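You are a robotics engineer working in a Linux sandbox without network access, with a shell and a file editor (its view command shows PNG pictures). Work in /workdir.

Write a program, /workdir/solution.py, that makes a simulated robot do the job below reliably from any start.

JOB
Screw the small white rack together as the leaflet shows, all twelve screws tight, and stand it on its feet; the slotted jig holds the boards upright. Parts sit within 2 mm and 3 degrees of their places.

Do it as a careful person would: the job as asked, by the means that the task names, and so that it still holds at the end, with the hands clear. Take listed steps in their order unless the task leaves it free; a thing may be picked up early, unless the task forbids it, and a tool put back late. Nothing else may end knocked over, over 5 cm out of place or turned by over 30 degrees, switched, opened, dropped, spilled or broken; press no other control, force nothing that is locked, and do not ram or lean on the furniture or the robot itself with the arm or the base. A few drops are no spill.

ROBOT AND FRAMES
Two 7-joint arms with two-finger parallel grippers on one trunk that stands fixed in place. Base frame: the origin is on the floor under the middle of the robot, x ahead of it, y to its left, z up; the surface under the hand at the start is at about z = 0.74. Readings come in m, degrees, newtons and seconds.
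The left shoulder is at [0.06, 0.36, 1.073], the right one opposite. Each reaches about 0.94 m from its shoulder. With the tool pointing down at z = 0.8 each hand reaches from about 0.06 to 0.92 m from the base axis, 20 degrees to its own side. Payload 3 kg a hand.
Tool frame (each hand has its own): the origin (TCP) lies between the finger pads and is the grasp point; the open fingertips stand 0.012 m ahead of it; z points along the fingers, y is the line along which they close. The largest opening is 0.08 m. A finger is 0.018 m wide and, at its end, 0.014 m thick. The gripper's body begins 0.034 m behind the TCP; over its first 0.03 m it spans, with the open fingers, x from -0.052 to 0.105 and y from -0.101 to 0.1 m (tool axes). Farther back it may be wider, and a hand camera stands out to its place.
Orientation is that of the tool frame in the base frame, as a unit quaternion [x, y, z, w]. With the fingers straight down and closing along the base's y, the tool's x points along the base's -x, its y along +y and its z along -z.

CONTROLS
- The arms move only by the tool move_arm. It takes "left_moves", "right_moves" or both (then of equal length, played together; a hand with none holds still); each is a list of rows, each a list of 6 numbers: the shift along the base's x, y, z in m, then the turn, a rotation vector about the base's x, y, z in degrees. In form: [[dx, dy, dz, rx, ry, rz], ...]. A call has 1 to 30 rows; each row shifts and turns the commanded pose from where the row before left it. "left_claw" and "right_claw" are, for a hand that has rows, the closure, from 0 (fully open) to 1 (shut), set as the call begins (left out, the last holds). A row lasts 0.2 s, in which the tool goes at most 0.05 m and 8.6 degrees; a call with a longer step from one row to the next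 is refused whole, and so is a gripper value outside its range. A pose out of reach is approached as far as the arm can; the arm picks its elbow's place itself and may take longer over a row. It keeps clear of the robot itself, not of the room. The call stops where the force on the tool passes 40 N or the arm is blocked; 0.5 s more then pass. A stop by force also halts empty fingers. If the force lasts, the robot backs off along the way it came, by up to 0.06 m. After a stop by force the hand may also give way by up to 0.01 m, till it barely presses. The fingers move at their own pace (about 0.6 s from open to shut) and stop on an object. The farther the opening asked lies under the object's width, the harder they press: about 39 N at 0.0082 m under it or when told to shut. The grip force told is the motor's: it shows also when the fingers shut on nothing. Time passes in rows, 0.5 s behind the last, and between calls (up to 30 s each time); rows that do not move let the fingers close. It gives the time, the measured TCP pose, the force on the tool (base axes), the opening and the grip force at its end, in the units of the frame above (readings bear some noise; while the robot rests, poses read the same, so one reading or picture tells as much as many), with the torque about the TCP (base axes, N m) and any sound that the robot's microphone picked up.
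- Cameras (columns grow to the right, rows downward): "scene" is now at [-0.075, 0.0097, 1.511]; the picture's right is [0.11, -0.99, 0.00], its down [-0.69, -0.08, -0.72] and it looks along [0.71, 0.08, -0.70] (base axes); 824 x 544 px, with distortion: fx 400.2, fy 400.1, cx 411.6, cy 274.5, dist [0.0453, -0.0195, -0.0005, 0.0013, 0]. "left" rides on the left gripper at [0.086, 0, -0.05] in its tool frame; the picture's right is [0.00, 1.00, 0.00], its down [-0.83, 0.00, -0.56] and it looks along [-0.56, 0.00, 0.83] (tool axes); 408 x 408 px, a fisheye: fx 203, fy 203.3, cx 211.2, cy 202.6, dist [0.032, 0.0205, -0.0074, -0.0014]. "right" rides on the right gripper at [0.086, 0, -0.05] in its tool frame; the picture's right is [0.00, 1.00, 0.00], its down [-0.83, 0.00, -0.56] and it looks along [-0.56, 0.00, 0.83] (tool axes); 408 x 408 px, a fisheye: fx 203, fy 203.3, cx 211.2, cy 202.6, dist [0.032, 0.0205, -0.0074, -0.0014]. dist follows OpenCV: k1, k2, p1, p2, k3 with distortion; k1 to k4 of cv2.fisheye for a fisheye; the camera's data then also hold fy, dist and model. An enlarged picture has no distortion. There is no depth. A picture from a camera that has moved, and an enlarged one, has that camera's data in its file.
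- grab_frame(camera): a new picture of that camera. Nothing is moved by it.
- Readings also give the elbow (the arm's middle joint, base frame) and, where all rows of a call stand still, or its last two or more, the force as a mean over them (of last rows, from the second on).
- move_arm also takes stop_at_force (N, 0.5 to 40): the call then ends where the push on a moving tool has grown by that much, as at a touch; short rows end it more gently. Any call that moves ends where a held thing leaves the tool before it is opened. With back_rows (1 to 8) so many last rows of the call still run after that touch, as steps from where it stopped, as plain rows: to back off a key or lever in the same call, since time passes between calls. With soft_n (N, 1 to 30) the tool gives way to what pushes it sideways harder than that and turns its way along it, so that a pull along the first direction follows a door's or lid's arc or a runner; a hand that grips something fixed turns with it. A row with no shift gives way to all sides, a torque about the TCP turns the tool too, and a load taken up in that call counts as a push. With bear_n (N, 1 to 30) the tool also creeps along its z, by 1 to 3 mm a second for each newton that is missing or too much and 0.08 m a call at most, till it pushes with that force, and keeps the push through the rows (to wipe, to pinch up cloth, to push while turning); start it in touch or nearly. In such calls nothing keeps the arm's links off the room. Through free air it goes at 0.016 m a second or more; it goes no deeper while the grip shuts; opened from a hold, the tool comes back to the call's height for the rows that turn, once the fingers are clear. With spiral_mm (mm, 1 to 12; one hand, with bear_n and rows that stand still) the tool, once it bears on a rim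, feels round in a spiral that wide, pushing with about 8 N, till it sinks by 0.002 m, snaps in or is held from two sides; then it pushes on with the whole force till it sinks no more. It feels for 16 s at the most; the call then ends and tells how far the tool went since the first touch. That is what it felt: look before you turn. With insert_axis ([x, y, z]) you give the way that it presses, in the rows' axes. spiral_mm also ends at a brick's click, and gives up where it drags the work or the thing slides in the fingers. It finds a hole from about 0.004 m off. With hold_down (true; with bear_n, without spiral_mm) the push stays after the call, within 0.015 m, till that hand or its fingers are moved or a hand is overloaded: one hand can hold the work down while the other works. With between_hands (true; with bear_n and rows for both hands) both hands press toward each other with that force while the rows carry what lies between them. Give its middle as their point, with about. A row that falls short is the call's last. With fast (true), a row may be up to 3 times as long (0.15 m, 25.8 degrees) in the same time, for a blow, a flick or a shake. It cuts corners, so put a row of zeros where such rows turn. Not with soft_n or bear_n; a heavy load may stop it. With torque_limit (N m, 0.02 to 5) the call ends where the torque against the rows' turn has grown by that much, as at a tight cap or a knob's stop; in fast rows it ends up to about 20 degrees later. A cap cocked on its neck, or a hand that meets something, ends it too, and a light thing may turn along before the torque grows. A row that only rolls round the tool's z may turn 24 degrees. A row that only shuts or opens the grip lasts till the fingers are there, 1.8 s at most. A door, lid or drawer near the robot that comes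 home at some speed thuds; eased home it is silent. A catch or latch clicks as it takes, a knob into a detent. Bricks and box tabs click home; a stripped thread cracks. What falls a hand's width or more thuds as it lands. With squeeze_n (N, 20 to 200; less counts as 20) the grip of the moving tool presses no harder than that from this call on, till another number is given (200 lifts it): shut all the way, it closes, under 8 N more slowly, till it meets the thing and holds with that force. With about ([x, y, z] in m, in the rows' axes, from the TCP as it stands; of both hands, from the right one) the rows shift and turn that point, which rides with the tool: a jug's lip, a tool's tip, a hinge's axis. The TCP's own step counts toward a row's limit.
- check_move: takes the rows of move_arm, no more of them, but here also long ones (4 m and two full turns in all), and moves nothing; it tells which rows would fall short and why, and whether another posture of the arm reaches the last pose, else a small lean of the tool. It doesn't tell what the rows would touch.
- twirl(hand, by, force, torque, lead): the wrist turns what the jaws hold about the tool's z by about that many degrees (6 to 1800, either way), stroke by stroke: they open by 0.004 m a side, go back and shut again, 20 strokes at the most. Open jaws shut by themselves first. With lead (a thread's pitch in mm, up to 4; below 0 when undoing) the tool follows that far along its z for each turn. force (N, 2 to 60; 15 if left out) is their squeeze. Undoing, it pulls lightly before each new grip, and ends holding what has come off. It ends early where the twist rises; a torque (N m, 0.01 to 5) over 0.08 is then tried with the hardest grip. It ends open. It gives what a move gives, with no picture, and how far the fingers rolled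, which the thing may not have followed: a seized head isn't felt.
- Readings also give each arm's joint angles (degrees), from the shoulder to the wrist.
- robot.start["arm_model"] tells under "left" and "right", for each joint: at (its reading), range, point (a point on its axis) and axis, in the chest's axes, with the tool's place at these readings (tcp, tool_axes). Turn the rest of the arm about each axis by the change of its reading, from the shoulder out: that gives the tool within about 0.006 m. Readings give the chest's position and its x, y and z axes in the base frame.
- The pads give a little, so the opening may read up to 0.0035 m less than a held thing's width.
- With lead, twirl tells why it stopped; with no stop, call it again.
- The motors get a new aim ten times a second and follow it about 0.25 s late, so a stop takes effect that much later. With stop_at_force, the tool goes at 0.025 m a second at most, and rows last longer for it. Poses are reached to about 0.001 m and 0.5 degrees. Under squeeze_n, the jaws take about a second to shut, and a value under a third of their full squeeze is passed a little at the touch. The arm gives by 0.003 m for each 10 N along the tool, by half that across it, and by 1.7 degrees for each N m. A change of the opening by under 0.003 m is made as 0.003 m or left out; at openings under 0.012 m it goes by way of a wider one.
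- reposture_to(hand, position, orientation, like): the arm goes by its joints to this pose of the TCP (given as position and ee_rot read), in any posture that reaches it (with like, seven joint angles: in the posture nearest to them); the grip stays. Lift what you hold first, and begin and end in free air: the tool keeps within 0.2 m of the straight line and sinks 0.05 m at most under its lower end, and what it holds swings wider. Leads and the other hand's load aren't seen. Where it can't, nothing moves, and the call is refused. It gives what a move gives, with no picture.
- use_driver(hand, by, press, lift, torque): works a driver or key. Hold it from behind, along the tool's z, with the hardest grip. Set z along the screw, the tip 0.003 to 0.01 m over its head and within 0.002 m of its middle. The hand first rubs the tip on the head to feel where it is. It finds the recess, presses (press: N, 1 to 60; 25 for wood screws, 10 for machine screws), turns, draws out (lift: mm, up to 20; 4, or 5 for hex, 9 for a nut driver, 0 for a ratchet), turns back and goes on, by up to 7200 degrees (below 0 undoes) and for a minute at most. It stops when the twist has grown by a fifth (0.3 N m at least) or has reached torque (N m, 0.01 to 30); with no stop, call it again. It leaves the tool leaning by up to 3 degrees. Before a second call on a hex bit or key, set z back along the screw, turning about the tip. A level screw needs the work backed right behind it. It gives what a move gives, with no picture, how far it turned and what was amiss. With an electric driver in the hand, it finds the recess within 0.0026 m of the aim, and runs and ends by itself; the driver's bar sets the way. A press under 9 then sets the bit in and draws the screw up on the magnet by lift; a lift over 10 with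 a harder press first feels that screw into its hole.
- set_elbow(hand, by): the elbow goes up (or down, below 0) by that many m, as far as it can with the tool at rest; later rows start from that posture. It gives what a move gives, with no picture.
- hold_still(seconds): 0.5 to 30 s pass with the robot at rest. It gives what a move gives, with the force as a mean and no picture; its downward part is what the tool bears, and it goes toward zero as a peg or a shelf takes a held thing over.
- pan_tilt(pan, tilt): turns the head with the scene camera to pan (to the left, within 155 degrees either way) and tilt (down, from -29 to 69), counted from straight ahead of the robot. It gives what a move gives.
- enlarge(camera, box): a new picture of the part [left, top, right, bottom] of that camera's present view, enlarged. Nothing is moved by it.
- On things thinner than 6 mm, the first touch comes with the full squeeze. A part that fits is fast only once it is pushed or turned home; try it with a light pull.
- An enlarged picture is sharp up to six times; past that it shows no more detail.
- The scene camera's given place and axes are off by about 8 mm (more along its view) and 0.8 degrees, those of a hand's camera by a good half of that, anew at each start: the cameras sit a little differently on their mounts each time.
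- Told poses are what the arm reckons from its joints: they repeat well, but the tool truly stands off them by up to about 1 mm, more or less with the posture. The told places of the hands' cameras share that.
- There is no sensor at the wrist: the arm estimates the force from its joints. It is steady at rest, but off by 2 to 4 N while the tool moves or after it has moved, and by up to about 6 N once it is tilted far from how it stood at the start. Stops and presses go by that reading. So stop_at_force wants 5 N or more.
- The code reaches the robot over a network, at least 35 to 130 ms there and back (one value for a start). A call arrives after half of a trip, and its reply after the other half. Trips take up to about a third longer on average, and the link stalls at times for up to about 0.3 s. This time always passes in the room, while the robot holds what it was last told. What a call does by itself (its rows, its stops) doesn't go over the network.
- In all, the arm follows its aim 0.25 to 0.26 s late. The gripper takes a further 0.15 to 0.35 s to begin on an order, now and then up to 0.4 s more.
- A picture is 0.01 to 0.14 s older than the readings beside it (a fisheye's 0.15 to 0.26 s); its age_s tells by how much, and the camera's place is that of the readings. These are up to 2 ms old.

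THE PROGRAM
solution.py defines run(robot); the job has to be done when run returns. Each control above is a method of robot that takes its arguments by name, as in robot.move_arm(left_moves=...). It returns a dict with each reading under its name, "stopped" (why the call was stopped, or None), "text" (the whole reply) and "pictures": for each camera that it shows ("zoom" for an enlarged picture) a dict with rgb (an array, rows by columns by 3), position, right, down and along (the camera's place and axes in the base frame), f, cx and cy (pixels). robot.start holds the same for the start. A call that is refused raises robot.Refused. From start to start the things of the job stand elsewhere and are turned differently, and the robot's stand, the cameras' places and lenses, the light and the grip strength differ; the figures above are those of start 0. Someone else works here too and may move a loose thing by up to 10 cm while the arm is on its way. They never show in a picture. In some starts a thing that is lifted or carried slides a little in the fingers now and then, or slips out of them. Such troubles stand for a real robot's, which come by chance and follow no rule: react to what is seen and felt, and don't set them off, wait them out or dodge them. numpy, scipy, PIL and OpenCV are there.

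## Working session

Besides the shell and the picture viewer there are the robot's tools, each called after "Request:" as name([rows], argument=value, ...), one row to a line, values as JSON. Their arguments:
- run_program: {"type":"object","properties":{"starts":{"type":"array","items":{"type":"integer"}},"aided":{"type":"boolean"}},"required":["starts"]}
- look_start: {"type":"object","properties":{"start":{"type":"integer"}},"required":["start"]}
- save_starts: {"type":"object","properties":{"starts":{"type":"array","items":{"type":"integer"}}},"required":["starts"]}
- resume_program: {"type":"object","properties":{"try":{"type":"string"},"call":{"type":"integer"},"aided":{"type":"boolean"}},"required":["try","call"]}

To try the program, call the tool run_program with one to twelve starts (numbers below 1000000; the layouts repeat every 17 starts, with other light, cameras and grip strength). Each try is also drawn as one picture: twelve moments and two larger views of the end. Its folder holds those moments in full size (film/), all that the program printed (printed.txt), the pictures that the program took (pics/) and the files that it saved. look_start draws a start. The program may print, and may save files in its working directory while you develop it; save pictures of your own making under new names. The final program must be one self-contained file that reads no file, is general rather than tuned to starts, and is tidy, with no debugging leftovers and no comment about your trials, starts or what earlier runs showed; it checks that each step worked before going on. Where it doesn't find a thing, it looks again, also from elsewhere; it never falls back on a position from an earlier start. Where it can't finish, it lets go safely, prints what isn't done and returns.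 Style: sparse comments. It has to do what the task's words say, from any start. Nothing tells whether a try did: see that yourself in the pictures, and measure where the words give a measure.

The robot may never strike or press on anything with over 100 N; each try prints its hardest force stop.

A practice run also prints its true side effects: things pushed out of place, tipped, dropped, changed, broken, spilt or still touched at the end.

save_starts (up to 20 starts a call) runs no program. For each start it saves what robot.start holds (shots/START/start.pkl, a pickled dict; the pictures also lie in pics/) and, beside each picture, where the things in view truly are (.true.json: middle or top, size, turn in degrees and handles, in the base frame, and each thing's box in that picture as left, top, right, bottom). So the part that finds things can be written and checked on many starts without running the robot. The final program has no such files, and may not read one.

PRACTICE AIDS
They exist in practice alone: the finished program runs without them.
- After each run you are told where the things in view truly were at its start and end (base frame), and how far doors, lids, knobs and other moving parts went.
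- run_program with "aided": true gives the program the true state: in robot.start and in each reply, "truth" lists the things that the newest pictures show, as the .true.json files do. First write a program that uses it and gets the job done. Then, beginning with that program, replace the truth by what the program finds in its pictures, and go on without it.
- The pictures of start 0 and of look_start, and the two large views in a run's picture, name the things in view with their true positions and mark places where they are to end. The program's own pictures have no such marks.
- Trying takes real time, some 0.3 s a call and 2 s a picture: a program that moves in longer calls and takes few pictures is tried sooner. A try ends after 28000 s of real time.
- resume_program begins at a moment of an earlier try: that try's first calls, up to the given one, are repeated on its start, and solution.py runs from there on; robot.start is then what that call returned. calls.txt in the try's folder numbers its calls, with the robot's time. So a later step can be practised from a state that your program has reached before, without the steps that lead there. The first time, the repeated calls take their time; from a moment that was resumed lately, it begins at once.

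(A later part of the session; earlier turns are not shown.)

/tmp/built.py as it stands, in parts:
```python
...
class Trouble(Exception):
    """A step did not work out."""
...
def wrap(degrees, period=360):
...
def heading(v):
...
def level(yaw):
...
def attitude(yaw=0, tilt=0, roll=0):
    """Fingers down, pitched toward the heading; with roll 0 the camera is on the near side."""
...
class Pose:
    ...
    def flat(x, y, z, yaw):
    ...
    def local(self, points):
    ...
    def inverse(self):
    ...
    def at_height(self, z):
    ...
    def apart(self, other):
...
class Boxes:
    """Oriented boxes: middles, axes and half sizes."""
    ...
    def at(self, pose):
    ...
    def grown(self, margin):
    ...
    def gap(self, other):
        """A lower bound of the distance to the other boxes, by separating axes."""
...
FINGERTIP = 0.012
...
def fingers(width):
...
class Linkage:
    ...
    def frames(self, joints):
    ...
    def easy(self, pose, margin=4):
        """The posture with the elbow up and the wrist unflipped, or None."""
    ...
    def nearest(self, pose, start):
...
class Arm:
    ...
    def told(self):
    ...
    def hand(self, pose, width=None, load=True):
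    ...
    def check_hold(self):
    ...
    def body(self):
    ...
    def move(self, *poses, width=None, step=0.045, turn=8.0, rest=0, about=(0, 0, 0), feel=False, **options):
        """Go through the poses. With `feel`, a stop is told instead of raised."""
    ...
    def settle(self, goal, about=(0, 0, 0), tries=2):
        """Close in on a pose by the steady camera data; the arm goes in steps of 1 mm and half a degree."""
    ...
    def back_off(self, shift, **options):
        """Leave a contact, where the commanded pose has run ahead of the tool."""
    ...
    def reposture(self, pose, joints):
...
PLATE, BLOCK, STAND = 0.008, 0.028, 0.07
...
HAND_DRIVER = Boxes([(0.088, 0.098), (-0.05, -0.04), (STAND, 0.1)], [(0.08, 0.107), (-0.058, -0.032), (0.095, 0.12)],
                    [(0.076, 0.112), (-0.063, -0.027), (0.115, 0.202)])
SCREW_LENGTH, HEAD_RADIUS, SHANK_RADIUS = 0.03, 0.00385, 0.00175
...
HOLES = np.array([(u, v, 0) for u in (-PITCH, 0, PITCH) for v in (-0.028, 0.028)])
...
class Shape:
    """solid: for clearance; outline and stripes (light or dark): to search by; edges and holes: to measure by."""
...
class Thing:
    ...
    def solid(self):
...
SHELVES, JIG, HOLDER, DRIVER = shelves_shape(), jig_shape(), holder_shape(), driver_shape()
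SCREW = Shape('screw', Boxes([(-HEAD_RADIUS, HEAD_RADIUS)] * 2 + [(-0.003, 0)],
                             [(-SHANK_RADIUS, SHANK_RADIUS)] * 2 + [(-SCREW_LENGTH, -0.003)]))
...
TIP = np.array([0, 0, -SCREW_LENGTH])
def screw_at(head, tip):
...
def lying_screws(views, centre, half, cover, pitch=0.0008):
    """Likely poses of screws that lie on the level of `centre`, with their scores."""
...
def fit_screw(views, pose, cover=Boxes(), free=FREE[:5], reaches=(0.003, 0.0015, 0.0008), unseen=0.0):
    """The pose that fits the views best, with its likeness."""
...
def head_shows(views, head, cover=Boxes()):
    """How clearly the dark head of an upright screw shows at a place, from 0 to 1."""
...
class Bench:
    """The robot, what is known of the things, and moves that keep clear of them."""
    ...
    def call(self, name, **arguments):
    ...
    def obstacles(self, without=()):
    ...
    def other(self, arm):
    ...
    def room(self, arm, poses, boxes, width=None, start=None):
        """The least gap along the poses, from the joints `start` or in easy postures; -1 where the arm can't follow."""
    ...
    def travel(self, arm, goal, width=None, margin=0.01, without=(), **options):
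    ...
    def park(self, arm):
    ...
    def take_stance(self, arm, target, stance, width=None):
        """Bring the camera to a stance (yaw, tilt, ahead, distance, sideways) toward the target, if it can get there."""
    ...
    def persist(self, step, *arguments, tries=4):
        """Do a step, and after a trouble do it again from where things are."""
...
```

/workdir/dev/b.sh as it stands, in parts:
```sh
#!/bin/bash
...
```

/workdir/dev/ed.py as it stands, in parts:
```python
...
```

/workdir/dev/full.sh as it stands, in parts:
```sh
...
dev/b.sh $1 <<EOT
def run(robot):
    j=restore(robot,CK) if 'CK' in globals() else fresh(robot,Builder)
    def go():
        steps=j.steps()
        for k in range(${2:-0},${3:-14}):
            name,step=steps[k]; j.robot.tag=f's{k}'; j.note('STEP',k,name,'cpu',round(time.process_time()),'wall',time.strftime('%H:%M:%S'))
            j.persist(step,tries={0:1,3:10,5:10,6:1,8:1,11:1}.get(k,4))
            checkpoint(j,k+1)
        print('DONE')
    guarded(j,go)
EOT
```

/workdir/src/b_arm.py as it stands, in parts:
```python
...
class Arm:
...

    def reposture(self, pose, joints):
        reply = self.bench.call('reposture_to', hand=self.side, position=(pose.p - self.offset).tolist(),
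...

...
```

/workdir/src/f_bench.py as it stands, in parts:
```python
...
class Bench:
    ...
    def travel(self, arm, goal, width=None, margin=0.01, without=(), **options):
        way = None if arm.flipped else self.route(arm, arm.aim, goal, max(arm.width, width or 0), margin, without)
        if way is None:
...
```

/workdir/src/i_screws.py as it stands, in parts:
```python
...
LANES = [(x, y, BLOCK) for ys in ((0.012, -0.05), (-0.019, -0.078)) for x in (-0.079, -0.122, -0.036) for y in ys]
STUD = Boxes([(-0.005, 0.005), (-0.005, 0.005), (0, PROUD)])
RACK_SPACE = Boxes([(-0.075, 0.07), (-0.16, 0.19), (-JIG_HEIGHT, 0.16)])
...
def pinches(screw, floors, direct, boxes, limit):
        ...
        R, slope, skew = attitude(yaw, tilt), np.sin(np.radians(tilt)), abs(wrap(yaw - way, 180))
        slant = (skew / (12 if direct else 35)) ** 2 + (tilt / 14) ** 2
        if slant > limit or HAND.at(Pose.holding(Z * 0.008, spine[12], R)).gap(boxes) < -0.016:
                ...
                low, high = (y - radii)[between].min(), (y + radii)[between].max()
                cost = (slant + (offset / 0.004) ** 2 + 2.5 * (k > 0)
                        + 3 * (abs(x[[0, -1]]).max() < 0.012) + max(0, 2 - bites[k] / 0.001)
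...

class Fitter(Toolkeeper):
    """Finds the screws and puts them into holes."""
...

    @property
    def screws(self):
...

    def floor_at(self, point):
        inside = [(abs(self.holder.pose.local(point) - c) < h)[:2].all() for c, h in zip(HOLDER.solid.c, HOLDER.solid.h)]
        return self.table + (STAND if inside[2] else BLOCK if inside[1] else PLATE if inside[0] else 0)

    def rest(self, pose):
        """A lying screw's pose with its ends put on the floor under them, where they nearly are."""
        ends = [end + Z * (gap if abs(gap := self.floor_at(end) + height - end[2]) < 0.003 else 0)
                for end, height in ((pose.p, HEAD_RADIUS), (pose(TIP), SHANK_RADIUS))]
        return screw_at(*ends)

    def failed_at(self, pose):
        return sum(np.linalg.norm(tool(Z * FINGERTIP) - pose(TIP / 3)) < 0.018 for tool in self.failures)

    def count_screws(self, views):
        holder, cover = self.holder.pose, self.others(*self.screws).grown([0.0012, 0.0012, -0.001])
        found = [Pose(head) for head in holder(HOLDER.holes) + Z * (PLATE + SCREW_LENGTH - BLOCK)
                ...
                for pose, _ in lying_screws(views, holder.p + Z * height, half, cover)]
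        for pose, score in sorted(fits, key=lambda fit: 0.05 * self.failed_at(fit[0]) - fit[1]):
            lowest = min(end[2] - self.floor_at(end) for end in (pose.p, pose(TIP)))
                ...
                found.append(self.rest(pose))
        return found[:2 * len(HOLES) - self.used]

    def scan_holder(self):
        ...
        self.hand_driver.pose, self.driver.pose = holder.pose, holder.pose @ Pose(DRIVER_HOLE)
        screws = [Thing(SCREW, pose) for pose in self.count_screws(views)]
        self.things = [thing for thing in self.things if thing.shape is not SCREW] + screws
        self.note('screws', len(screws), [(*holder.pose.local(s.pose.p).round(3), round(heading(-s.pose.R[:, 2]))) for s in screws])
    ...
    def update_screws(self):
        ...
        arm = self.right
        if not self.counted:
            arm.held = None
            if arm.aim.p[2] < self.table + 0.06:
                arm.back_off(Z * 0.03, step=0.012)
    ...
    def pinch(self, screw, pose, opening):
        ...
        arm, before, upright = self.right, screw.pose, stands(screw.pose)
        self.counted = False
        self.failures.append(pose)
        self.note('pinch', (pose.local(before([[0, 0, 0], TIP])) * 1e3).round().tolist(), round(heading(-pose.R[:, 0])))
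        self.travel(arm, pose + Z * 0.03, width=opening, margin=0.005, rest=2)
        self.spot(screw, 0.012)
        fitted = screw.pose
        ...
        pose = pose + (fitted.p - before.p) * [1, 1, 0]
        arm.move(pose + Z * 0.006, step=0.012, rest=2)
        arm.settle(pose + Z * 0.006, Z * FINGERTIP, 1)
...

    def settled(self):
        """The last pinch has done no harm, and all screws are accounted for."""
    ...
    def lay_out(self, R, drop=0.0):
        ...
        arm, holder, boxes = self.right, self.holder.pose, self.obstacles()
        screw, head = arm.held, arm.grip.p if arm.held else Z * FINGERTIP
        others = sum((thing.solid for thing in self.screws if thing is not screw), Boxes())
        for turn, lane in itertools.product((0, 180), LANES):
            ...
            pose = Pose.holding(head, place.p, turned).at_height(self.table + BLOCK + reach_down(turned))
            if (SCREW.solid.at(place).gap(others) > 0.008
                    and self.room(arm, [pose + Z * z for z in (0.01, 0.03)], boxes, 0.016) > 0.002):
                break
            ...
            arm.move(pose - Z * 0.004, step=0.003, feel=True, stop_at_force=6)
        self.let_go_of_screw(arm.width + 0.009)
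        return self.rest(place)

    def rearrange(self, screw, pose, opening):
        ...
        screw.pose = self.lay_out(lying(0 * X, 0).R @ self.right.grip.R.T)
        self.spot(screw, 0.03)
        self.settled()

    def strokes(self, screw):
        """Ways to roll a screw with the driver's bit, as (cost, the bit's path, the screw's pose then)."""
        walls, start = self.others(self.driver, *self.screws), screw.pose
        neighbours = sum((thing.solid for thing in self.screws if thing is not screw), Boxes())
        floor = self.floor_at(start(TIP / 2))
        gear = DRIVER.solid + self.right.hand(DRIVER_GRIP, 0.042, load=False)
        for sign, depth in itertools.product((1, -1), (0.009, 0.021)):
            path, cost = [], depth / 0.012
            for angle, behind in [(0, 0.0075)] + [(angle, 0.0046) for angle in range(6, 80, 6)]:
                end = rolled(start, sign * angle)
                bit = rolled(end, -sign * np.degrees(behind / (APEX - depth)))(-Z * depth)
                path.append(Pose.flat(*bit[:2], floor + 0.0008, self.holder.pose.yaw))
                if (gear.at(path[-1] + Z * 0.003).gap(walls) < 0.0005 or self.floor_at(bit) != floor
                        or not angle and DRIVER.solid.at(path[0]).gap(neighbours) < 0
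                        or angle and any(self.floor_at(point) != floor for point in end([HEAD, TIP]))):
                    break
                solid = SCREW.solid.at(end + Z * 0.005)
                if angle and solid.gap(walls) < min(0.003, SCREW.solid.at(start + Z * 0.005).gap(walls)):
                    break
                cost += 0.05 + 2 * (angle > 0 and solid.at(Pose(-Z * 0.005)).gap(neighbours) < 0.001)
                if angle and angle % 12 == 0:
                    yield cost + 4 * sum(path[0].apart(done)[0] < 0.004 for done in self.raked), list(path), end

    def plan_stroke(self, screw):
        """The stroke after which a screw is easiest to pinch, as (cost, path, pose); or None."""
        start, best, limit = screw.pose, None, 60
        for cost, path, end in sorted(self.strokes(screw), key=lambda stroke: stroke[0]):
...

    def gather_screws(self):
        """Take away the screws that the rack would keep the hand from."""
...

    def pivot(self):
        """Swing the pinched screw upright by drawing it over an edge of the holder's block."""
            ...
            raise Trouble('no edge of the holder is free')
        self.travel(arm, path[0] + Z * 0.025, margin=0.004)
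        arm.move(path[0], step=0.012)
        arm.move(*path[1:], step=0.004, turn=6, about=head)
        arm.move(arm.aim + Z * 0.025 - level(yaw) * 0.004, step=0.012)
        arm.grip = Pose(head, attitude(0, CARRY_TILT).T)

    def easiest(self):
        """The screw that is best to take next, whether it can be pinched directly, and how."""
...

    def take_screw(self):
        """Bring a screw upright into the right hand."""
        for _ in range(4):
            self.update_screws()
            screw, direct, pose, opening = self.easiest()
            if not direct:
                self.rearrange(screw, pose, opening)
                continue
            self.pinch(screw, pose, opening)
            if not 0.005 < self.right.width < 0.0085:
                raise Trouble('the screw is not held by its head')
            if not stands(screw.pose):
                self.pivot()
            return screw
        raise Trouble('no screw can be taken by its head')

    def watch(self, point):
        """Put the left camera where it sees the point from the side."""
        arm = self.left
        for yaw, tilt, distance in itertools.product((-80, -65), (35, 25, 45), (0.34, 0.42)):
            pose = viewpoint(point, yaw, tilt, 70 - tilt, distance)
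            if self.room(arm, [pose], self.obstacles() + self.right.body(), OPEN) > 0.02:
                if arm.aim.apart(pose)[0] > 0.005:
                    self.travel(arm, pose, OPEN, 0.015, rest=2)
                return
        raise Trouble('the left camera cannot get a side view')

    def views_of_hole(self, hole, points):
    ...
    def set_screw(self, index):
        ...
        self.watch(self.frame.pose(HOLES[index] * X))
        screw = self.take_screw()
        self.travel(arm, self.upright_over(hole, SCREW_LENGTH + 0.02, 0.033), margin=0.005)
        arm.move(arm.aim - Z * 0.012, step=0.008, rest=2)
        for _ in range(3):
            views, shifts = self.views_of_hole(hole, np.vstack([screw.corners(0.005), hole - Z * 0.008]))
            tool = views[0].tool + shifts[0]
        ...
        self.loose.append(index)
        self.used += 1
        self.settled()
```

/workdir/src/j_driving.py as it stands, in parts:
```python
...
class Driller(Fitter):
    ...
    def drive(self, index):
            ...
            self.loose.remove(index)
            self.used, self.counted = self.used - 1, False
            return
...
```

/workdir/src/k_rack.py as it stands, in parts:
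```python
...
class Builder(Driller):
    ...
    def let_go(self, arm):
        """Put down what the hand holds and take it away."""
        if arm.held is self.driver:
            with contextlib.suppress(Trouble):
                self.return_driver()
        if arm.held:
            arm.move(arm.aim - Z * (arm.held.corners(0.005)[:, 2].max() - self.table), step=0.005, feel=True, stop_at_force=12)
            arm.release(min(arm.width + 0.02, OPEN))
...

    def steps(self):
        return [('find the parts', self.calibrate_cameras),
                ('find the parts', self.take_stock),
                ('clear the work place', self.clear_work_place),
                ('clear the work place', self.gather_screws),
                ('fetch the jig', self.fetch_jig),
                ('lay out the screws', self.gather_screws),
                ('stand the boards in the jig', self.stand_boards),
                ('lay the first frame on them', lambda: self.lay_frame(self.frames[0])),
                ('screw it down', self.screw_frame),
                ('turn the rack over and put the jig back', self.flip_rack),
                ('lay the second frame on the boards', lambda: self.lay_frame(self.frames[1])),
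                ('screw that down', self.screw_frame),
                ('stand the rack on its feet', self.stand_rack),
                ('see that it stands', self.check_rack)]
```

View /tmp/a.png

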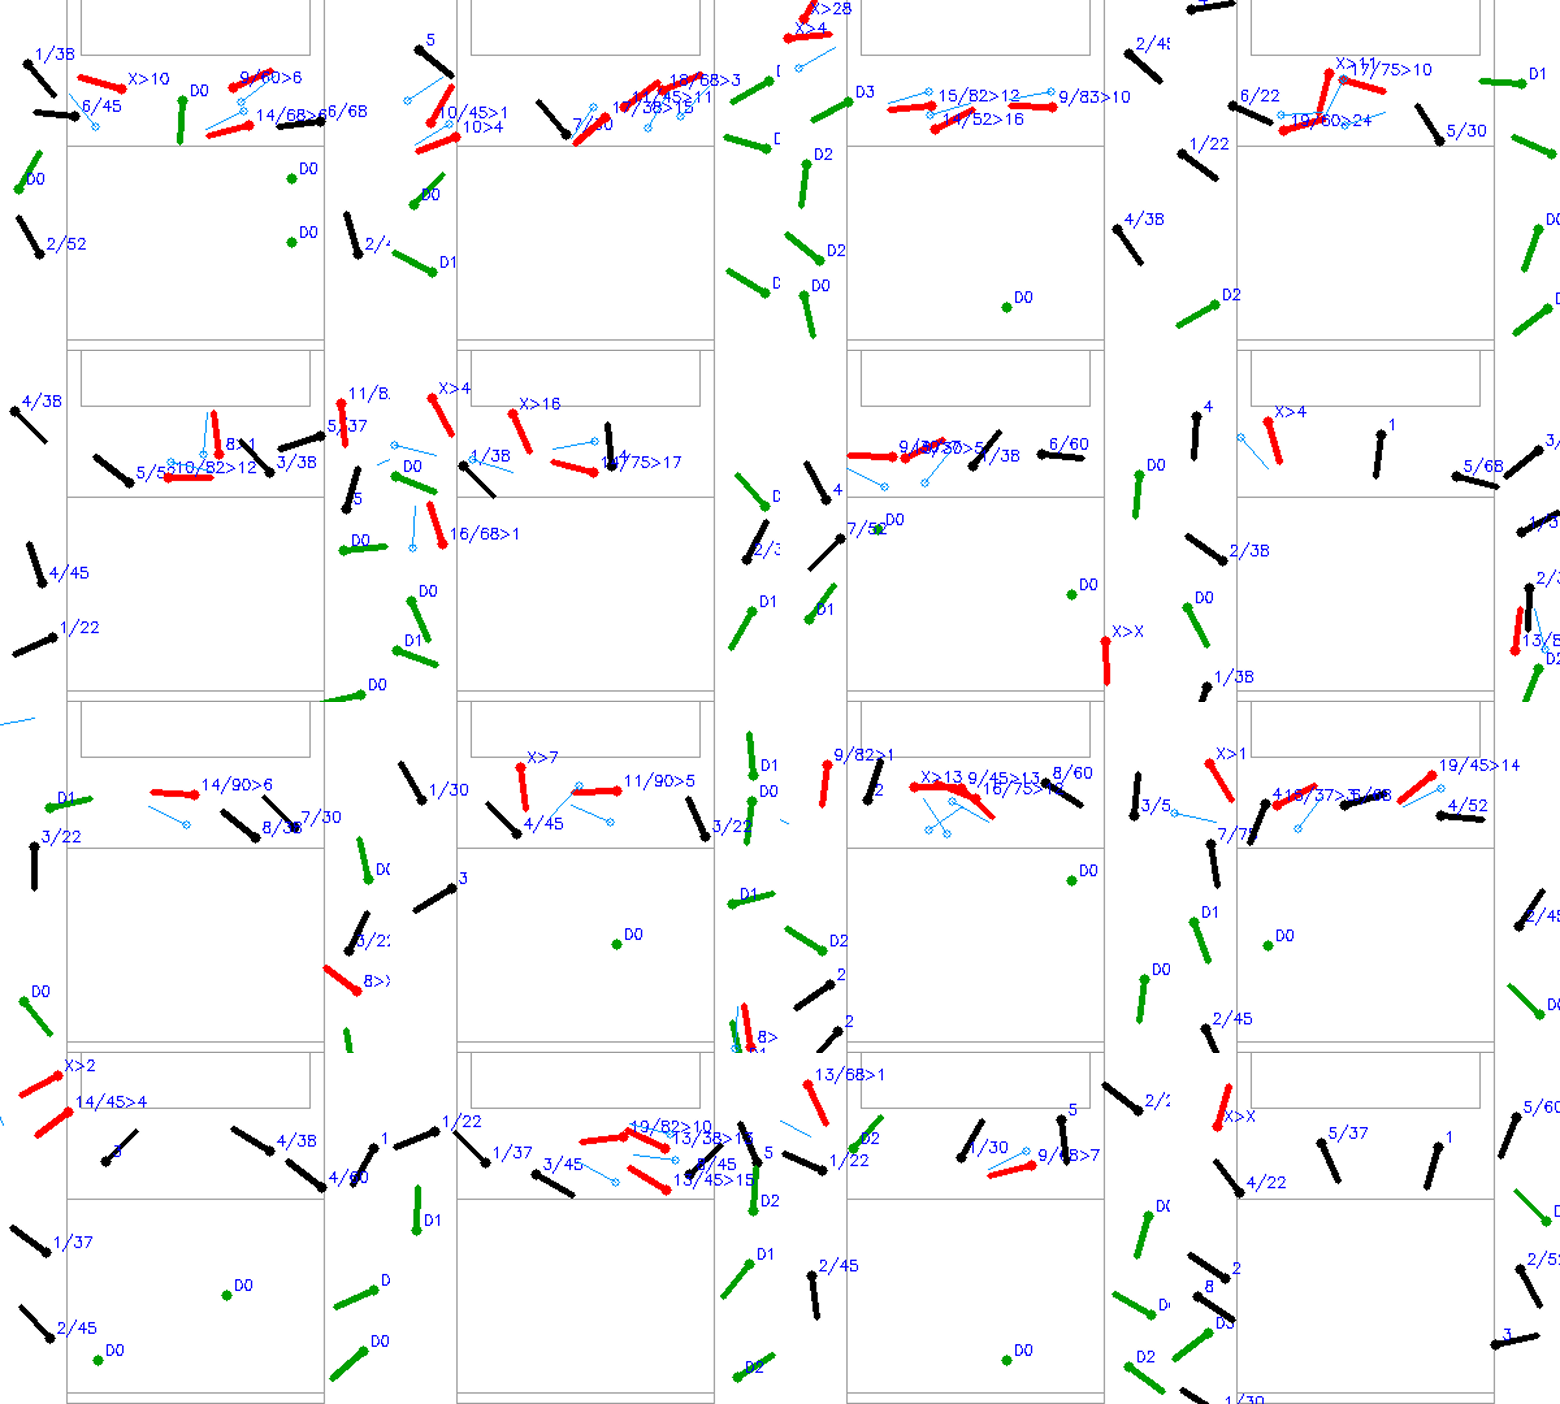

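```bash
cd /workdir; cat > /tmp/p.py <<'EOF'
exec(open('/workdir/dev/ed.py').read())
between('i_s','class Fitter(Toolkeeper):','    @property','''class Picker(Toolkeeper):
    """Finds the screws and picks them up."""

    def __init__(self, robot):
        super().__init__(robot)
        self.used, self.scans, self.counted, self.strays = 0, 0, False, False
        self.failures, self.raked = [], []

''')
between('i_s','    def floor_at(self','    def failed_at','''    def floor_at(self, point):
        floor = self.table
        for thing in (self.holder, self.jig):
            boxes = thing.shape.solid
            under = (abs(thing.pose.local(point) - boxes.c) < boxes.h)[:, :2].all(1)
            floor = np.max(thing.pose.p[2] + (boxes.c + boxes.h)[under, 2], initial=floor)
        return floor

    def rest(self, pose, within=0.003):
        """A lying screw's pose with its ends put on the floor under them, where they nearly are."""
        ends = [end + Z * (gap if abs(gap := self.floor_at(end) + height - end[2]) < within else 0)
                for end, height in ((pose.p, HEAD_RADIUS), (pose(TIP), SHANK_RADIUS))]
        return screw_at(*ends)

''')
between('i_s','    def count_screws(self','        for pose, score in sorted(fits','''    def count_screws(self, views, areas):
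        holder, cover = self.holder.pose, self.others(*self.screws).grown([0.0012, 0.0012, -0.001])
        found = [Pose(head) for head in holder(HOLDER.holes) + Z * (PLATE + SCREW_LENGTH - BLOCK)
                 if head_shows(views, head, cover) > 0.75]
        fits = [fit_screw(views, pose, cover) for area in areas for pose, _ in lying_screws(views, *area, cover)]
''')
between('i_s','        screws = [Thing(SCREW, pose) for pose in self.count','        self.things = [thing for','''        areas = [(holder.pose.p + Z * height, half)
                 for height, half in ((0, (0.24, 0.24)), (PLATE, (0.15, 0.1)), (BLOCK, (0.15, 0.1)))]
        if self.strays:
            middle = self.work_place.at_height(self.table) + X * 0.1
            for ahead, sideways in itertools.product((-0.1, 0.12), (-0.15, 0.12)):
                if self.take_stance(arm, middle([ahead, sideways + shift, 0]), (0, 15, -1, 0.42, 0)):
                    views += tiles(arm, middle + [ahead, sideways, 0], (0.15, 0.18))
            areas += [(middle.p, (0.22, 0.3)), (self.jig.pose.p, (0.07, 0.14))]
        screws = [Thing(SCREW, pose) for pose in self.count_screws(views, areas)]
        self.strays = not screws or any(abs(screw.pose.p - holder.pose.p).max() > 0.2 for screw in screws)
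''')
sub('i_s','''        if not self.counted:
            arm.held = None
''','''        if arm.held is self.driver:
            self.return_driver()
        if not self.counted:
            arm.held = None
''')
sub('i_s','''        self.travel(arm, pose + Z * 0.03, width=opening, margin=0.005, rest=2)
''','''        up = Z if upright else -pose.R[:, 2]
        self.travel(arm, pose + up * HOVER, width=opening, margin=0.003, rest=2)
''')
between('i_s','        arm.move(pose + Z * 0.006, step=0.012, rest=2)','    def settled(self)','''        arm.move(pose + up * 0.006, step=0.012, rest=2)
        arm.settle(pose + up * 0.006, Z * FINGERTIP, 1)
        arm.move(arm.aim - up * (0.006 if upright else 0.011), step=0.003, feel=True, stop_at_force=6)
        self.note('down', (arm.told.p - pose.p) * 1e3)
        arm.move(width=0, squeeze_n=20, feel=True)
        tool = arm.told
        arm.back_off(up * (HOVER + 0.012 * upright), step=0.012)
        self.note('width', arm.width)
        if arm.width < 0.001:
            raise Trouble('the fingers missed the screw')
        depths = np.linspace(0, SCREW_LENGTH, 31)
        spine = tool.local(fitted(-Z * depths[:, None]))
        if arm.width > 0.012:
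            k, way = 15, heading(-fitted.R[:, 2])
        else:
            k = 0 if arm.width > 0.0045 else abs(spine[:, 0]).argmin()
            way = heading(tool.R[:, 0] * np.sign(spine[-1, 0] - spine[0, 0]))
        held = tool(spine[k] * [1, 0, 1])
        screw.pose = Pose.flat(*held, heading(-tool.R[:, 0])) if upright else lying(held - level(way) * depths[k], way)
        arm.held, arm.grip, arm.held_width = screw, tool.inverse() @ screw.pose, arm.width

''')
sub('i_s','''            if (SCREW.solid.at(place).gap(others) > 0.008
                    and self.room(arm, [pose + Z * z for z in (0.01, 0.03)], boxes, 0.016) > 0.002):''','''            if (SCREW.solid.at(place).gap(others) > 0.008 and fingers(width).at(pose).gap(others) > 0.001
                    and self.room(arm, [pose + Z * z for z in (0.01, 0.03)], boxes, width) > 0.002):''')
sub('i_s','''        screw, head = arm.held, arm.grip.p if arm.held else Z * FINGERTIP
''','''        screw, head, width = arm.held, arm.grip.p if arm.held else Z * FINGERTIP, arm.width + 0.009
''')
sub('i_s','''        self.let_go_of_screw(arm.width + 0.009)
''','''        self.let_go_of_screw(width)
''')
sub('i_s','''        self.spot(screw, 0.03)
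        self.settled()
''','''        self.spot(screw, 0.03)
        self.note('laid')
        self.settled()
''')
between('i_s','    def strokes(self','        start, best, limit = screw.pose','''    def strokes(self, screw):
        """Ways to roll a screw with the driver's bit, as (cost, the driver's path, the screw's pose then)."""
        walls, start = self.others(self.driver, *self.screws), screw.pose
        neighbours = sum((thing.solid for thing in self.screws if thing is not screw), Boxes())
        gear = DRIVER.solid + self.right.hand(DRIVER_GRIP, 0.042, load=False)
        leeway = min(0.003, SCREW.solid.at(start + Z * 0.005).gap(walls) - 1e-4)
        for sign, depth in itertools.product((1, -1), (0.008, 0.021, 0.003)):
            path, cost, height = [], abs(depth - 0.008) / 0.01, start(-Z * depth)[2] - 0.0022
            for angle, behind in [(0, 0.008)] + [(angle, 0.0046) for angle in range(6, 80, 6)]:
                end = rolled(start, sign * angle)
                bit = rolled(end, -sign * np.degrees(behind / (APEX - depth)))(-Z * depth)
                height = height if angle else max(height, self.floor_at(bit) + 0.0008)
                path.append(Pose.flat(*bit[:2], height, self.holder.pose.yaw))
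                if (gear.at(path[-1] + Z * 0.003).gap(walls) < 0.0005 or SCREW.solid.at(end + Z * 0.005).gap(walls) < leeway
                        or self.right.links.easy(path[-1] @ DRIVER_GRIP) is None
                        or not angle and (DRIVER.solid.at(path[0]).gap(neighbours) < -0.001 or height > bit[2])):
                    break
                cost += 0.05 + 1.5 * (angle > 0 and SCREW.solid.at(end).gap(neighbours) < 0.001)
                if angle and angle % 12 == 0:
                    repeats = sum(path[0].apart(done)[0] < 0.004 for done in self.raked)
                    yield cost + 4 * repeats, list(path), self.rest(end, 0.1)

    def plan_stroke(self, screw):
        """The stroke after which a screw is easiest to pinch, if that beats pinching it now."""
        plan = self.plan_pinch(screw, False)
''')
sub('i_s','start, best, limit = screw.pose, None, 60','start, best, limit = screw.pose, None, plan[0] - 1 if plan else 60')
between('i_s','    def gather_screws(self):','    def pivot(self)','''    def cheapest(self, screws, direct, limit):
        """The screw that is easiest to pinch, with the tool's pose and the opening; or None."""
        best = None
        for screw in sorted(screws, key=lambda screw: -screw.pose.p[2]):
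            if limit > 0.5 and (plan := self.plan_pinch(screw, direct, limit=limit)):
                best, limit = (screw, *plan[1:]), plan[0]
        if best:
            self.note('cost', direct, round(limit, 1), self.holder.pose.local(best[0].pose.p).round(3))
        return best

    def free_up(self, screws, insist=True):
        """Move one of the screws, or one in their way, to a lane, or else roll them; tells whether anything was done."""
        near = [other for other in self.screws if other in screws or other.pose.p[2] < self.table + BLOCK
                and any(other.solid.gap(screw.solid) < 0.02 for screw in screws)]
        plan = self.cheapest(screws, False, FAIR / 2) or self.cheapest(near, False, FAIR)
        if insist and not plan:
            if len(self.raked) < 24 and self.rake(screws):
                return True
            plan = self.cheapest(screws, False, 25)
        if plan:
            self.rearrange(*plan)
        return bool(plan)

    def gather_screws(self):
        """Take away the screws that the rack would keep the hand from."""
        rack = RACK_SPACE.at(self.work_place) + JIG.solid.at(self.jig_home or self.jig.pose)
        for _ in range(16):
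            self.update_screws()
            awkward = [screw for screw in self.screws if self.holder.pose.local(screw.pose(TIP / 2))[1] > -0.02
                       and self.failed_at(screw.pose) < 5 and not self.plan_pinch(screw, True, rack)]
            if not self.free_up(awkward, self.jig_home is not None):
                break
        self.park(self.right)

''')
sub('i_s','''        self.travel(arm, path[0] + Z * 0.025, margin=0.004)
''','''        above = path[0] + Z * 0.025
        self.travel(arm, above, margin=0.004)
        self.note('joints', arm.joints, arm.links.easy(above))
        # The wrist straightens on this path, and flips over unless it starts out in line with the arm.
        if (joints := arm.links.easy(above))[5] < 20 and abs(arm.joints - joints).max() > 20:
            arm.reposture(above, joints)
''')
sub('i_s','''        arm.grip = Pose(head, attitude(0, CARRY_TILT).T)
''','''        arm.grip = Pose(head, attitude(0, CARRY_TILT).T)
        self.note('pivoted', arm.joints)
''')
between('i_s','    def easiest(self)','    def watch(self','''    def take_screw(self):
        """Bring a screw upright into the right hand."""
        for _ in range(8):
            self.update_screws()
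            if plan := self.cheapest(self.screws, True, 3.5):
                self.pinch(*plan)
                if not 0.005 < self.right.width < 0.0085:
                    raise Trouble('the screw is not held by its head')
                if not stands(plan[0].pose):
                    self.pivot()
                return plan[0]
            if not self.free_up(self.screws):
                self.counted, self.strays = False, True
                break
        raise Trouble('no screw is within reach')


# ---------------------------------------------------------------- setting screws

class Fitter(Picker):
    """Stands the screws in their holes."""

    def __init__(self, robot):
        super().__init__(robot)
        self.frame_moved = False

''')
sub('i_s','''        screw = self.take_screw()
        self.travel(arm, self.upright_over(hole, SCREW_LENGTH + 0.02, 0.033), margin=0.005)
''','''        screw = self.take_screw()
        self.watch(self.frame.pose(HOLES[index] * X))
        self.strays, strays = True, self.strays
        self.travel(arm, self.upright_over(hole, SCREW_LENGTH + 0.02, 0.033), margin=0.005)
''')
sub('i_s','''        self.used += 1
''','''        self.used, self.strays = self.used + 1, strays
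''')
sub('j_d','self.used, self.counted = self.used - 1, False','self.used, self.counted, self.strays = self.used - 1, False, True')
sub('i_s',"cost = (slant + (offset","cost = (slant + (offset")
sub('i_s',"slant = (skew / (12 if direct else 35)) ** 2","slant = min(skew / (12 if direct else 35), 1.8) ** 2")
EOF
python /tmp/p.py; dev/full.sh; (python /tmp/t.py 0 1 2 3 4 5 6 7 8 > /tmp/o1 2>&1 &) ; sleep 1; python /tmp/t.py 9 10 11 12 13 14 15 16; sleep 30; cat /tmp/o1
```

```text
9 16 ['D0', 'D0', '8/67', 'D1', '3', '8/90', 'X>10', '1/30', 'D1', '4/45', 'D1', '3/22']
10 16 ['D0', 'D0', '2', '2', 'D2', '9/45>X', '6/82', '3/52', 'X>10', '2', '8/60', '15/75>10']
11 17 ['D0', 'D0', '4/52', '2/45', '19/45>13', '6/68', '6/75', '2/45', '4', '15/37>4', 'X>0', 'D1']
12 9 ['D0', 'D0', '1/30', '1/37', '4/38', 'X>2', '2/45', 'D0', '4/60', 'D0', '3', '14/45>2']
13 19 ['5', 'D1', 'D2', '1/22', 'D1', '13/38>X', '3/45', '1/37', '8/45', '17/82>X', 'D2', '13/45>X']
14 4 ['D0', 'D0', 'D0', 'D2', '2/45', '13/68>0', '7/90', 'D2', '2/22', '1/30', '5', '1/22']
15 5 ['5/67', '2', '5/37', '1', '2/52', '1/30', 'D0', 'D3', '4/22', '8', 'X>X', '3']
16 23 ['D0', '2/52', '3/52', 'X>12', '10/82>X', '2/38', '4/30', '1/38', 'D0', '4/68', '7', '6/45']
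0 19 ['D0', 'D0', '1/38', 'D0', '9/60>7', 'D0', 'X>10', '2/52', '13/68>5', '2/45', '5/68', '6/45']
1 17 ['D1', 'D0', 'D0', 'D1', '18/68>2', '7/30', '11/45>9', '5', '10/45>0', '10>3', 'D0', '17/38>6']
2 33 ['D0', 'X>30', 'X>4', '12/82>X', '7/83', 'D0', '2/45', 'D2', 'D2', '14/52>X', 'D3', '4/38']
3 21 ['D0', 'D0', 'D1', 'D2', '1/22', '4', '17/75>X', 'X>13', 'D0', '16/75>14', '6/22', '5/30']
4 7 ['5/52', '8>1', '5/37', '4/38', '1/22', '9/82>1', 'D0', '3/38', '7/90', 'D0', '5', '4/68']
5 25 ['D1', '16/75>2', 'X>3', 'D0', '4', 'X>16', '12/75>X', '1/38', '2/38', 'D1', 'D0', 'D1']
6 17 ['D0', 'D0', 'D0', '15/30>7', '9/30>X', '1/38', '4', '7/52', '6/60', 'D1', 'X>X']
```

```bash
cd /workdir; cat > /tmp/p.py <<'EOF'
exec(open('/workdir/dev/ed.py').read())
between('i_s','        if self.strays:\n','        self.things = [thing for','''        screws = self.count_screws(views, areas)
        if len(screws) < max(len(self.screws), 1):
            middle = self.work_place.at_height(self.table) + X * 0.1
            for ahead, sideways in itertools.product((-0.1, 0.12), (-0.15, 0.12)):
                if self.take_stance(arm, middle([ahead, sideways + shift, 0]), (0, 15, -1, 0.42, 0)):
                    views += tiles(arm, middle + [ahead, sideways, 0], (0.15, 0.18))
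            screws = self.count_screws(views, areas + [(middle.p, (0.22, 0.3)), (self.jig.pose.p, (0.07, 0.14))])
''')
sub('i_s',"return found[:2 * len(HOLES) - self.used]","return [Thing(SCREW, pose) for pose in found[:2 * len(HOLES) - self.used]]")
sub('i_s',"self.used, self.scans, self.counted, self.strays = 0, 0, False, False\n        self.failures, self.raked = [], []","self.used, self.scans, self.counted, self.failures, self.raked = 0, 0, False, [], []")
sub('i_s',"self.counted, self.strays = False, True","self.counted = False")
sub('i_s',"        self.strays, strays = True, self.strays\n","")
sub('i_s',"self.used, self.strays = self.used + 1, strays","self.used += 1")
sub('j_d','self.used, self.counted, self.strays = self.used - 1, False, True','self.used, self.counted = self.used - 1, False')
EOF
python /tmp/p.py; grep -n strays src/*.py; cat > /tmp/t2.py <<'EOF'
exec(open('/workdir/dev/layouts.py').read())
Bench.note=lambda *a:None
for l in map(int,sys.argv[1:]):
    j=job(l); j.hand_driver.shape=Shape('hand driver',HAND_DRIVER); j.raked=[]
    j.jig.pose=j.work_place; j.frames[0].pose=j.frames[1].pose+Z*0.014; out=[]; t0=time.time()
    def rearr(s,pose,op):
        out.append(f'{j.plan_pinch(s,False)[0]:.0f}/{abs(wrap(heading(pose.R[:,0])-heading(s.pose.R[:,2]),180)):.0f}'); j.things.remove(s)
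    def rake(screws):
        n=0
        for s in screws:
            if not stands(s.pose) and (st:=j.plan_stroke(s)):
                s.pose=st[2]; j.raked.append(st[1][0]); out.append(f'R{st[0]:.0f}'); n+=1
        out.append('|'); return n>0
    j.rearrange,j.rake=rearr,rake
    while j.screws:
        if p:=j.cheapest(j.screws,True,3.5): j.things.remove(p[0]); out.append('D')
        elif not j.free_up(j.screws): break
    print(l,round(time.time()-t0),' '.join(out),'LEFT',[(j.holder.pose.local(s.pose([HEAD,TIP]))*1e3).round().tolist() for s in j.screws],j.holder.pose.p[0].round(2),flush=True)
EOF
(python /tmp/t2.py 0 1 2 3 4 5 6 7 8 > /tmp/o1 2>&1 &) ; sleep 1; python /tmp/t2.py 9 10 11 12 13 14 15 16; sleep 45; cat /tmp/o1
```

```text
9 16 D D D D D D 1/30 3/8 3/22 4/45 8/90 R3 | 3/52 LEFT [] 0.78
10 38 D D D 2/0 2/0 1/30 3/52 6/82 8/60 R10 | 4/52 R7 | 4/53 5/30 LEFT [] 0.73
11 32 D D D 2/45 2/45 4/52 4/15 6/68 6/75 7/37 R6 R0 | D 5/60 LEFT [] 0.78
12 24 D D D D 1/30 1/37 2/45 3/15 4/60 4/38 R2 R3 | 1/30 2/45 LEFT [] 0.73
13 14 D D D D D 1/22 1/37 3/45 8/45 8/53 5/38 | 9/82 LEFT [] 0.78
14 9 D D D D D 1/22 1/30 2/45 2/22 5/0 5/68 R0 | D LEFT [] 0.73
15 15 D D 1/30 1/15 2/52 2/0 D 3/0 4/22 5/37 5/67 | LEFT [[[49.0, 103.0, 5.0], [77.0, 95.0, 3.0]]] 0.73
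16 40 D D 1/38 2/38 2/52 3/52 4/30 4/68 6/45 2/0 R3 | 2/53 | 9/82 LEFT [] 0.73
0 18 D D D D 1/38 2/45 2/52 3/7 5/68 5/68 R2 R3 | D 3/30 LEFT [] 0.73
1 26 D D D D D 4/8 2/45 5/15 7/30 R2 R3 R1 | 1/22 1/8 3/22 LEFT [] 0.73
2 63 D D D D D 2/45 4/38 7/83 R30 R2 | 2/30 | 12/82 6/52 | LEFT [[[132.0, 146.0, 4.0], [132.0, 116.0, 2.0]]] 0.78
3 27 D D D D D 1/22 4/8 5/30 6/22 R9 | 3/53 8/75 | 9/75 LEFT [] 0.73
4 26 D D 1/22 3/38 D 4/68 4/38 5/15 5/37 5/52 7/90 R1 | D LEFT [] 0.78
5 24 D D D D D 1/38 2/38 4/0 8/75 R0 R6 | D 6/75 7/82 LEFT [] 0.78
6 42 D D D D 1/38 3/30 4/60 6/60 R7 | 7/22 | 9/30 | LEFT [[[-103.0, -91.0, 6.0], [-132.0, -93.0, 4.0]]] 0.78
```

```bash
cd /workdir; cat > /tmp/p.py <<'EOF'
exec(open('/workdir/dev/ed.py').read())
sub('i_s','''        for sign, depth in itertools.product((1, -1), (0.008, 0.021, 0.003)):
            path, cost, height = [], abs(depth - 0.008) / 0.01, start(-Z * depth)[2] - 0.0022
            for angle, behind in [(0, 0.008)] + [(angle''','''        for sign, (cost, depth, landing) in itertools.product((1, -1), LANDINGS):
            path, height = [], start(-Z * depth)[2] - 0.0022
            for angle, behind in [(0, landing)] + [(angle''')
sub('i_s',"gap(walls) < 0.0005 or SCREW","gap(walls) < 0 or SCREW")
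sub('i_s',"STUD = Boxes","LANDINGS = [(0, 0.008, 0.008), (1, 0.021, 0.008), (3, 0.006, 0.006), (3, 0.024, 0.006)]\nSTUD = Boxes")
open(F('k_'),'a').write('''

def run(robot):
    builder = Builder(robot)
    steps = builder.steps()
    for number, (_, step, tries) in enumerate(steps):
        try:
            builder.persist(step, tries=tries)
        except Exception as trouble:
            for arm in (builder.right, builder.left):
                with contextlib.suppress(Exception):
                    builder.let_go(arm)
            print(f'Stopped: {trouble}. Not done:', '; '.join(dict.fromkeys(name for name, *_ in steps[number:])))
            return
    print('The rack is screwed together and stands on its feet.')
''')
between('k_','    def steps(self):','\n\ndef run','''    def steps(self):
        """The job's steps, each with the number of tries that it gets."""
        return [('find the parts', self.calibrate_cameras, 2),
                ('find the parts', self.take_stock, 3),
                ('clear the work place', self.clear_work_place, 4),
                ('clear the work place', self.gather_screws, 10),
                ('fetch the jig', self.fetch_jig, 4),
                ('lay out the screws', self.gather_screws, 12),
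                ('stand the boards in the jig', self.stand_boards, 1),
                ('lay the first frame on them', lambda: self.lay_frame(self.frames[0]), 4),
                ('screw it down', self.screw_frame, 1),
                ('turn the rack over and put the jig back', self.flip_rack, 4),
                ('lay the second frame on the boards', lambda: self.lay_frame(self.frames[1]), 4),
                ('screw that down', self.screw_frame, 1),
                ('stand the rack on its feet', self.stand_rack, 4),
                ('see that it stands', self.check_rack, 2)]
''')
s=open('/workdir/dev/full.sh').read().replace('name,step=steps[k]','name,step,tries=steps[k]').replace('tries={0:1,3:10,5:10,6:1,8:1,11:1}.get(k,4)','tries=tries'); open('/workdir/dev/full.sh','w').write(s)
EOF
python /tmp/p.py; python /tmp/t2.py 15; ls -d runs/042*; grep -H "CK 1[01]" runs/042*/notes.txt; tail -3 runs/042*/printed.txt | cut -c1-200
```

```text
15 17 D D 1/30 1/15 2/52 2/0 D 3/0 4/22 5/37 5/67 R4 | D LEFT [] 0.73
runs/042_start18
runs/042_start20
runs/042_start24
runs/042_start27
runs/042_start20/notes.txt:1078.7 #803 CK 10
runs/042_start20/notes.txt:1124.0 #842 CK 11
runs/042_start27/notes.txt:1234.2 #836 CK 10tail: option used in invalid context -- 3
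```

```bash
cd /workdir; dev/b.sh runs/042_start20/ck_11.pkl <<'EOF'
def run(robot):
    j=restore(robot,CK); j.raked=[]; j.hand_driver.shape=Shape('hand driver',HAND_DRIVER)
    def go():
        steps=j.steps()
        for k in range(11,14):
            name,step,tries=steps[k]; j.robot.tag=f's{k}'; j.note('STEP',k,name,'cpu',round(time.process_time()),'wall',time.strftime('%H:%M:%S'))
            j.persist(step,tries=tries)
            checkpoint(j,k+1)
        print('DONE')
    guarded(j,go)
EOF
```

```text
(no output)
```

Request:
resume_program(try="042_start20", call=842)

```text
start 20: the program ran to its end; ended at 1150 s after 13 calls; force stops 1, the hardest at 40 N; side effects: dr wood4 is still touched; picture: runs/046_start20/film.png
truly, at the start (base frame, m): small ladder frame middle [0.645, -0.05, 0.747], turned -90.0 degrees; small shelf board middle [0.717, 0.403, 0.795], turned 0.0 degrees; small shelf board middle [0.717, 0.353, 0.795], turned 0.0 degrees; small shelf board middle [0.717, 0.303, 0.795], turned 0.0 degrees; small ladder frame middle [0.716, 0.196, 0.765], turned 0.0 degrees; electric cross screwdriver middle [0.822, -0.306, 0.901], turned -90.0 degrees; cross screwdriver middle [0.824, -0.395, 0.843], turned -90.0 degrees; way bar (green end pushed in: it drives in; red: o middle [0.817, -0.306, 0.85], slid to 0.005 (shut -0.005, open 0.005); screw holder middle [0.73, -0.35, 0.775], turned -90.0 degrees; electric cross screwdriver shaft middle [0.823, -0.305, 0.797], turned to -0.1 degrees (shut 0.0, open 360.0); shelf board insert middle [0.717, 0.278, 0.755], turned -90.0 degrees; slotted jig middle [0.797, -0.038, 0.76], turned -90.0 degrees
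truly, at the end (base frame, m): small ladder frame middle [0.611, -0.051, 0.747], turned -89.0 degrees; small shelf board middle [0.612, -0.131, 0.839], turned 87.0 degrees; small shelf board middle [0.611, -0.031, 0.839], turned 88.0 degrees; small shelf board middle [0.61, 0.069, 0.839], turned 90.0 degrees; small ladder frame middle [0.612, -0.051, 0.931], turned -89.0 degrees; black screw middle [0.587, -0.347, 0.799], turned 21.0 degrees; screw holder middle [0.729, -0.348, 0.775], turned -90.0 degrees; way bar (green end pushed in: it drives in; red: o middle [0.819, -0.304, 0.851], slid to 0.005 (shut -0.005, open 0.005); electric cross screwdriver shaft middle [0.823, -0.304, 0.797], turned to -16609.1 degrees (shut 0.0, open 360.0); cross screwdriver middle [0.823, -0.392, 0.843], turned -90.0 degrees; electric cross screwdriver middle [0.825, -0.305, 0.901], turned -91.0 degrees; slotted jig middle [0.791, -0.037, 0.76], turned -89.0 degrees; shelf board insert middle [0.717, 0.278, 0.755], turned -90.0 degrees
truly, parts that move: way bar (green end pushed in: it drives in; red: o slides from -5 (shut) to 5 (open) mm: 5 at the start, 5 to 5 on the way, 5 at the end; electric cross screwdriver shaft turns from 0 (shut) to 360 (open) degrees: -0.1 at the start, -16610 to -0.1 on the way, -16609.1 at the end
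Traceback (most recent call last):
  File "solution.py", line 1677, in update_screws
    self.lay_out(attitude(0, -25), 0.016)
    ~~~~~~~~~~~~^^^^^^^^^^^^^^^^^^^^^^^^^
  File "solution.py", line 1777, in lay_out
    self.travel(arm, pose + Z * (0.025 + drop), margin=0.005)
    ~~~~~~~~~~~^^^^^^^^^^^^^^^^^^^^^^^^^^^^^^^^^^^^^^^^^^^^^^
  File "solution.py", line 1037, in travel
    self.swing(arm, goal)
    ~~~~~~~~~~^^^^^^^^^^^
  File "solution.py", line 1032, in swing
    raise Trouble(f'no clear way for the {arm.side} hand')
<run_path>.Trouble: no clear way for the right hand
```

```bash
cd /workdir; cat runs/046_start20/notes.txt | cut -c1-220; tail -n 8 runs/046_start20/calls.txt | cut -c1-250; wc -l solution.py; cat src/[a-y]_*.py | wc -l
```

```text
1124.0 #842 STEP 11 screw that down cpu 1 wall 22:25:31
1128.2 #844 cost True 0.0 [-0.113 -0.131  0.005]
1128.2 #844 pinch [[1.0, -0.0, 8.0], [-29.0, -0.0, 10.0]] 128
1132.9 #846 spot 1.0 [ 0.3348 -1.7807  0.    ] 1
1136.1 #849 down [-0.5473  0.1868 -0.214 ]
1138.4 #851 width 0.0068
1142.6 #852 joints [ 39.6  44.9 -42.4 106.9  28.4  76.2 -18.6] [  1.3647  34.5917  -0.2237 108.6457   1.1222  69.7555   1.    ]
1149.5 #855 pivoted [ 28.6  26.3 -16.  130.6 101.2   0.5 -85.3]
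1149.5 #855 no clear way for the right hand; trying again
1149.5 #855 no clear way for the right hand; trying again
1149.5 #855 no clear way for the right hand; trying again
1149.5 #855 no clear way for the right hand; trying again
1149.5 #855 no clear way for the right hand; trying again
1149.5 #855 no clear way for the right hand; trying again
1149.5 #855 no clear way for the right hand; trying again
848 1134.6 s enlarge
849 1136.1 s move_arm
850 1137.3 s move_arm
851 1138.4 s move_arm
852 1142.6 s move_arm
853 1143.8 s move_arm
854 1148.4 s move_arm
855 1149.5 s move_arm
2361 solution.py
2295
```

```bash
cd /workdir; cat > /tmp/t3.py <<'EOF'
exec(open('/workdir/dev/off.py').read())
j=ck('runs/042_start20/ck_11.pkl'); j.raked=[]; j.hand_driver.shape=Shape('hand driver',HAND_DRIVER)
arm=j.right; q=np.array([28.6,26.3,-16.,130.6,101.2,0.5,-85.3]); P=arm.links.frames(q)[-1]; print(P.p, arm.links.easy(P))
j.state['right_grip_width']=0.007
print([ (t.shape.name, round((arm.hand(P)+arm.links.boxes(q)).gap(t.solid),3)) for t in j.things])
for z in (0,0.04,0.08,0.12,0.2):
    f=arm.links.nearest(P+Z*z,q); e=arm.links.easy(P+Z*z); print(z,f,e,(arm.hand(P+Z*z)+arm.links.boxes(f)).gap(j.obstacles()) if f is not None else None)
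print(arm.links.boxes(q).gap(j.left.body()), j.left.told.p)
EOF
python /tmp/t3.py; grep -n "set_elbow" -r runs/*/calls.txt | head -3
```

```text
[ 0.5837 -0.3474  0.8214] [  2.8394  22.9528  -0.5372 145.4811   3.4233 -13.3267  -1.    ]
[('second frame', np.float64(0.031)), ('jig', np.float64(0.145)), ('holder', np.float64(0.04)), ('driver', np.float64(0.168)), ('hand driver', np.float64(0.174)), ('insert', np.float64(0.306)), ('backdrop', np.float64(0.319)), ('backdrop', np.float64(0.351)), ('screw', np.float64(0.086)), ('screw', np.float64(0.094)), ('screw', np.float64(0.128)), ('screw', np.float64(0.171)), ('screw', np.float64(0.123)), ('screw', np.float64(0.111)), ('first frame', np.float64(0.09)), ('boards', np.float64(0.053))]
0 [ 29.4381  26.3918 -16.8541 130.6782 101.1233   0.8331 -85.    ] [  2.8394  22.9528  -0.5372 145.4811   3.4233 -13.3267  -1.    ] 0.031348983675021015
0.04 [ 35.5712  19.6152 -23.2266 137.4473  78.5815   1.3101 -63.    ] [  4.3937  15.7412  -1.8462 147.123    4.7438  -7.7471  -2.    ] 0.03433813539906905
0.08 [ 56.5807  15.544  -45.9971 141.8563  62.4302   5.9301 -47.    ] [  1.8437   8.8161  -1.7765 147.9099  -7.6924  -1.6267   8.    ] 0.0342990164590975
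0.12 [ 88.2479  25.794  -80.0051 141.3992  68.7715  20.5528 -48.    ] [  0.4722   2.3743   0.3362 148.0028  -4.1709   4.7473   5.    ] 0.034259897519125976
0.2 [ 100.1634   47.9111 -101.2063  139.124    72.4989   46.5277  -46.    ] [  1.3972  -8.4229  -0.0947 145.5846  -1.7945  17.9618   3.    ] 0.10581222351059491
0.04343325447899998 [ 0.6717 -0.0534  1.0792]
runs/006_start16/calls.txt:3:3 4.9 s set_elbow
runs/006_start3/calls.txt:3:3 4.6 s set_elbow
runs/006_start6/calls.txt:3:3 4.3 s set_elbow
```

```bash
cd /workdir; cat > /tmp/p.py <<'EOF'
exec(open('/workdir/dev/ed.py').read())
between('i_s',"        self.note('joints', arm.joints, arm.links.easy(above))","        arm.move(path[0], step=0.012)","        arm.raise_elbow()\n")
sub('i_s','''        above = path[0] + Z * 0.025
        self.travel(arm, above, margin=0.004)
''','''        self.travel(arm, path[0] + Z * 0.025, margin=0.004)
''')
sub('b_','''    def reposture(self''','''    def raise_elbow(self):
        """A wrist that straightens flips over unless the elbow is up."""
        easy = self.links.easy(self.aim)
        if easy is not None and abs(self.joints - easy)[[2, 4]].min() > 10:
            before = self.joints
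            self.bench.call('set_elbow', hand=self.side, by=0.3)
            self.bench.note('elbow', before, self.joints, easy, (self.told.p - self.aim.p) * 1e3)
            self.check_hold()

    def reposture(self''')
sub('f_','''        way = None if arm.flipped''','''        arm.raise_elbow()
        way = None if arm.flipped''')
EOF
python /tmp/p.py; cat > dev/r.sh <<'EOS'
#!/bin/bash
# r.sh ck first last [setup code]
cd /workdir
dev/b.sh $1 <<EOT
def run(robot):
    j=restore(robot,CK)
    $4
    def go():
        steps=j.steps()
        for k in range($2,$3):
            name,step,tries=steps[k]; j.robot.tag=f's{k}'; j.note('STEP',k,name,'cpu',round(time.process_time()),'wall',time.strftime('%H:%M:%S'))
            j.persist(step,tries=tries)
            checkpoint(j,k+1)
        print('DONE')
    guarded(j,go)
EOT
EOS
chmod +x dev/r.sh; dev/r.sh runs/042_start20/ck_11.pkl 11 14 "j.raked=[]; j.hand_driver.shape=Shape('hand driver',HAND_DRIVER)"
```

```text
(no output)
```

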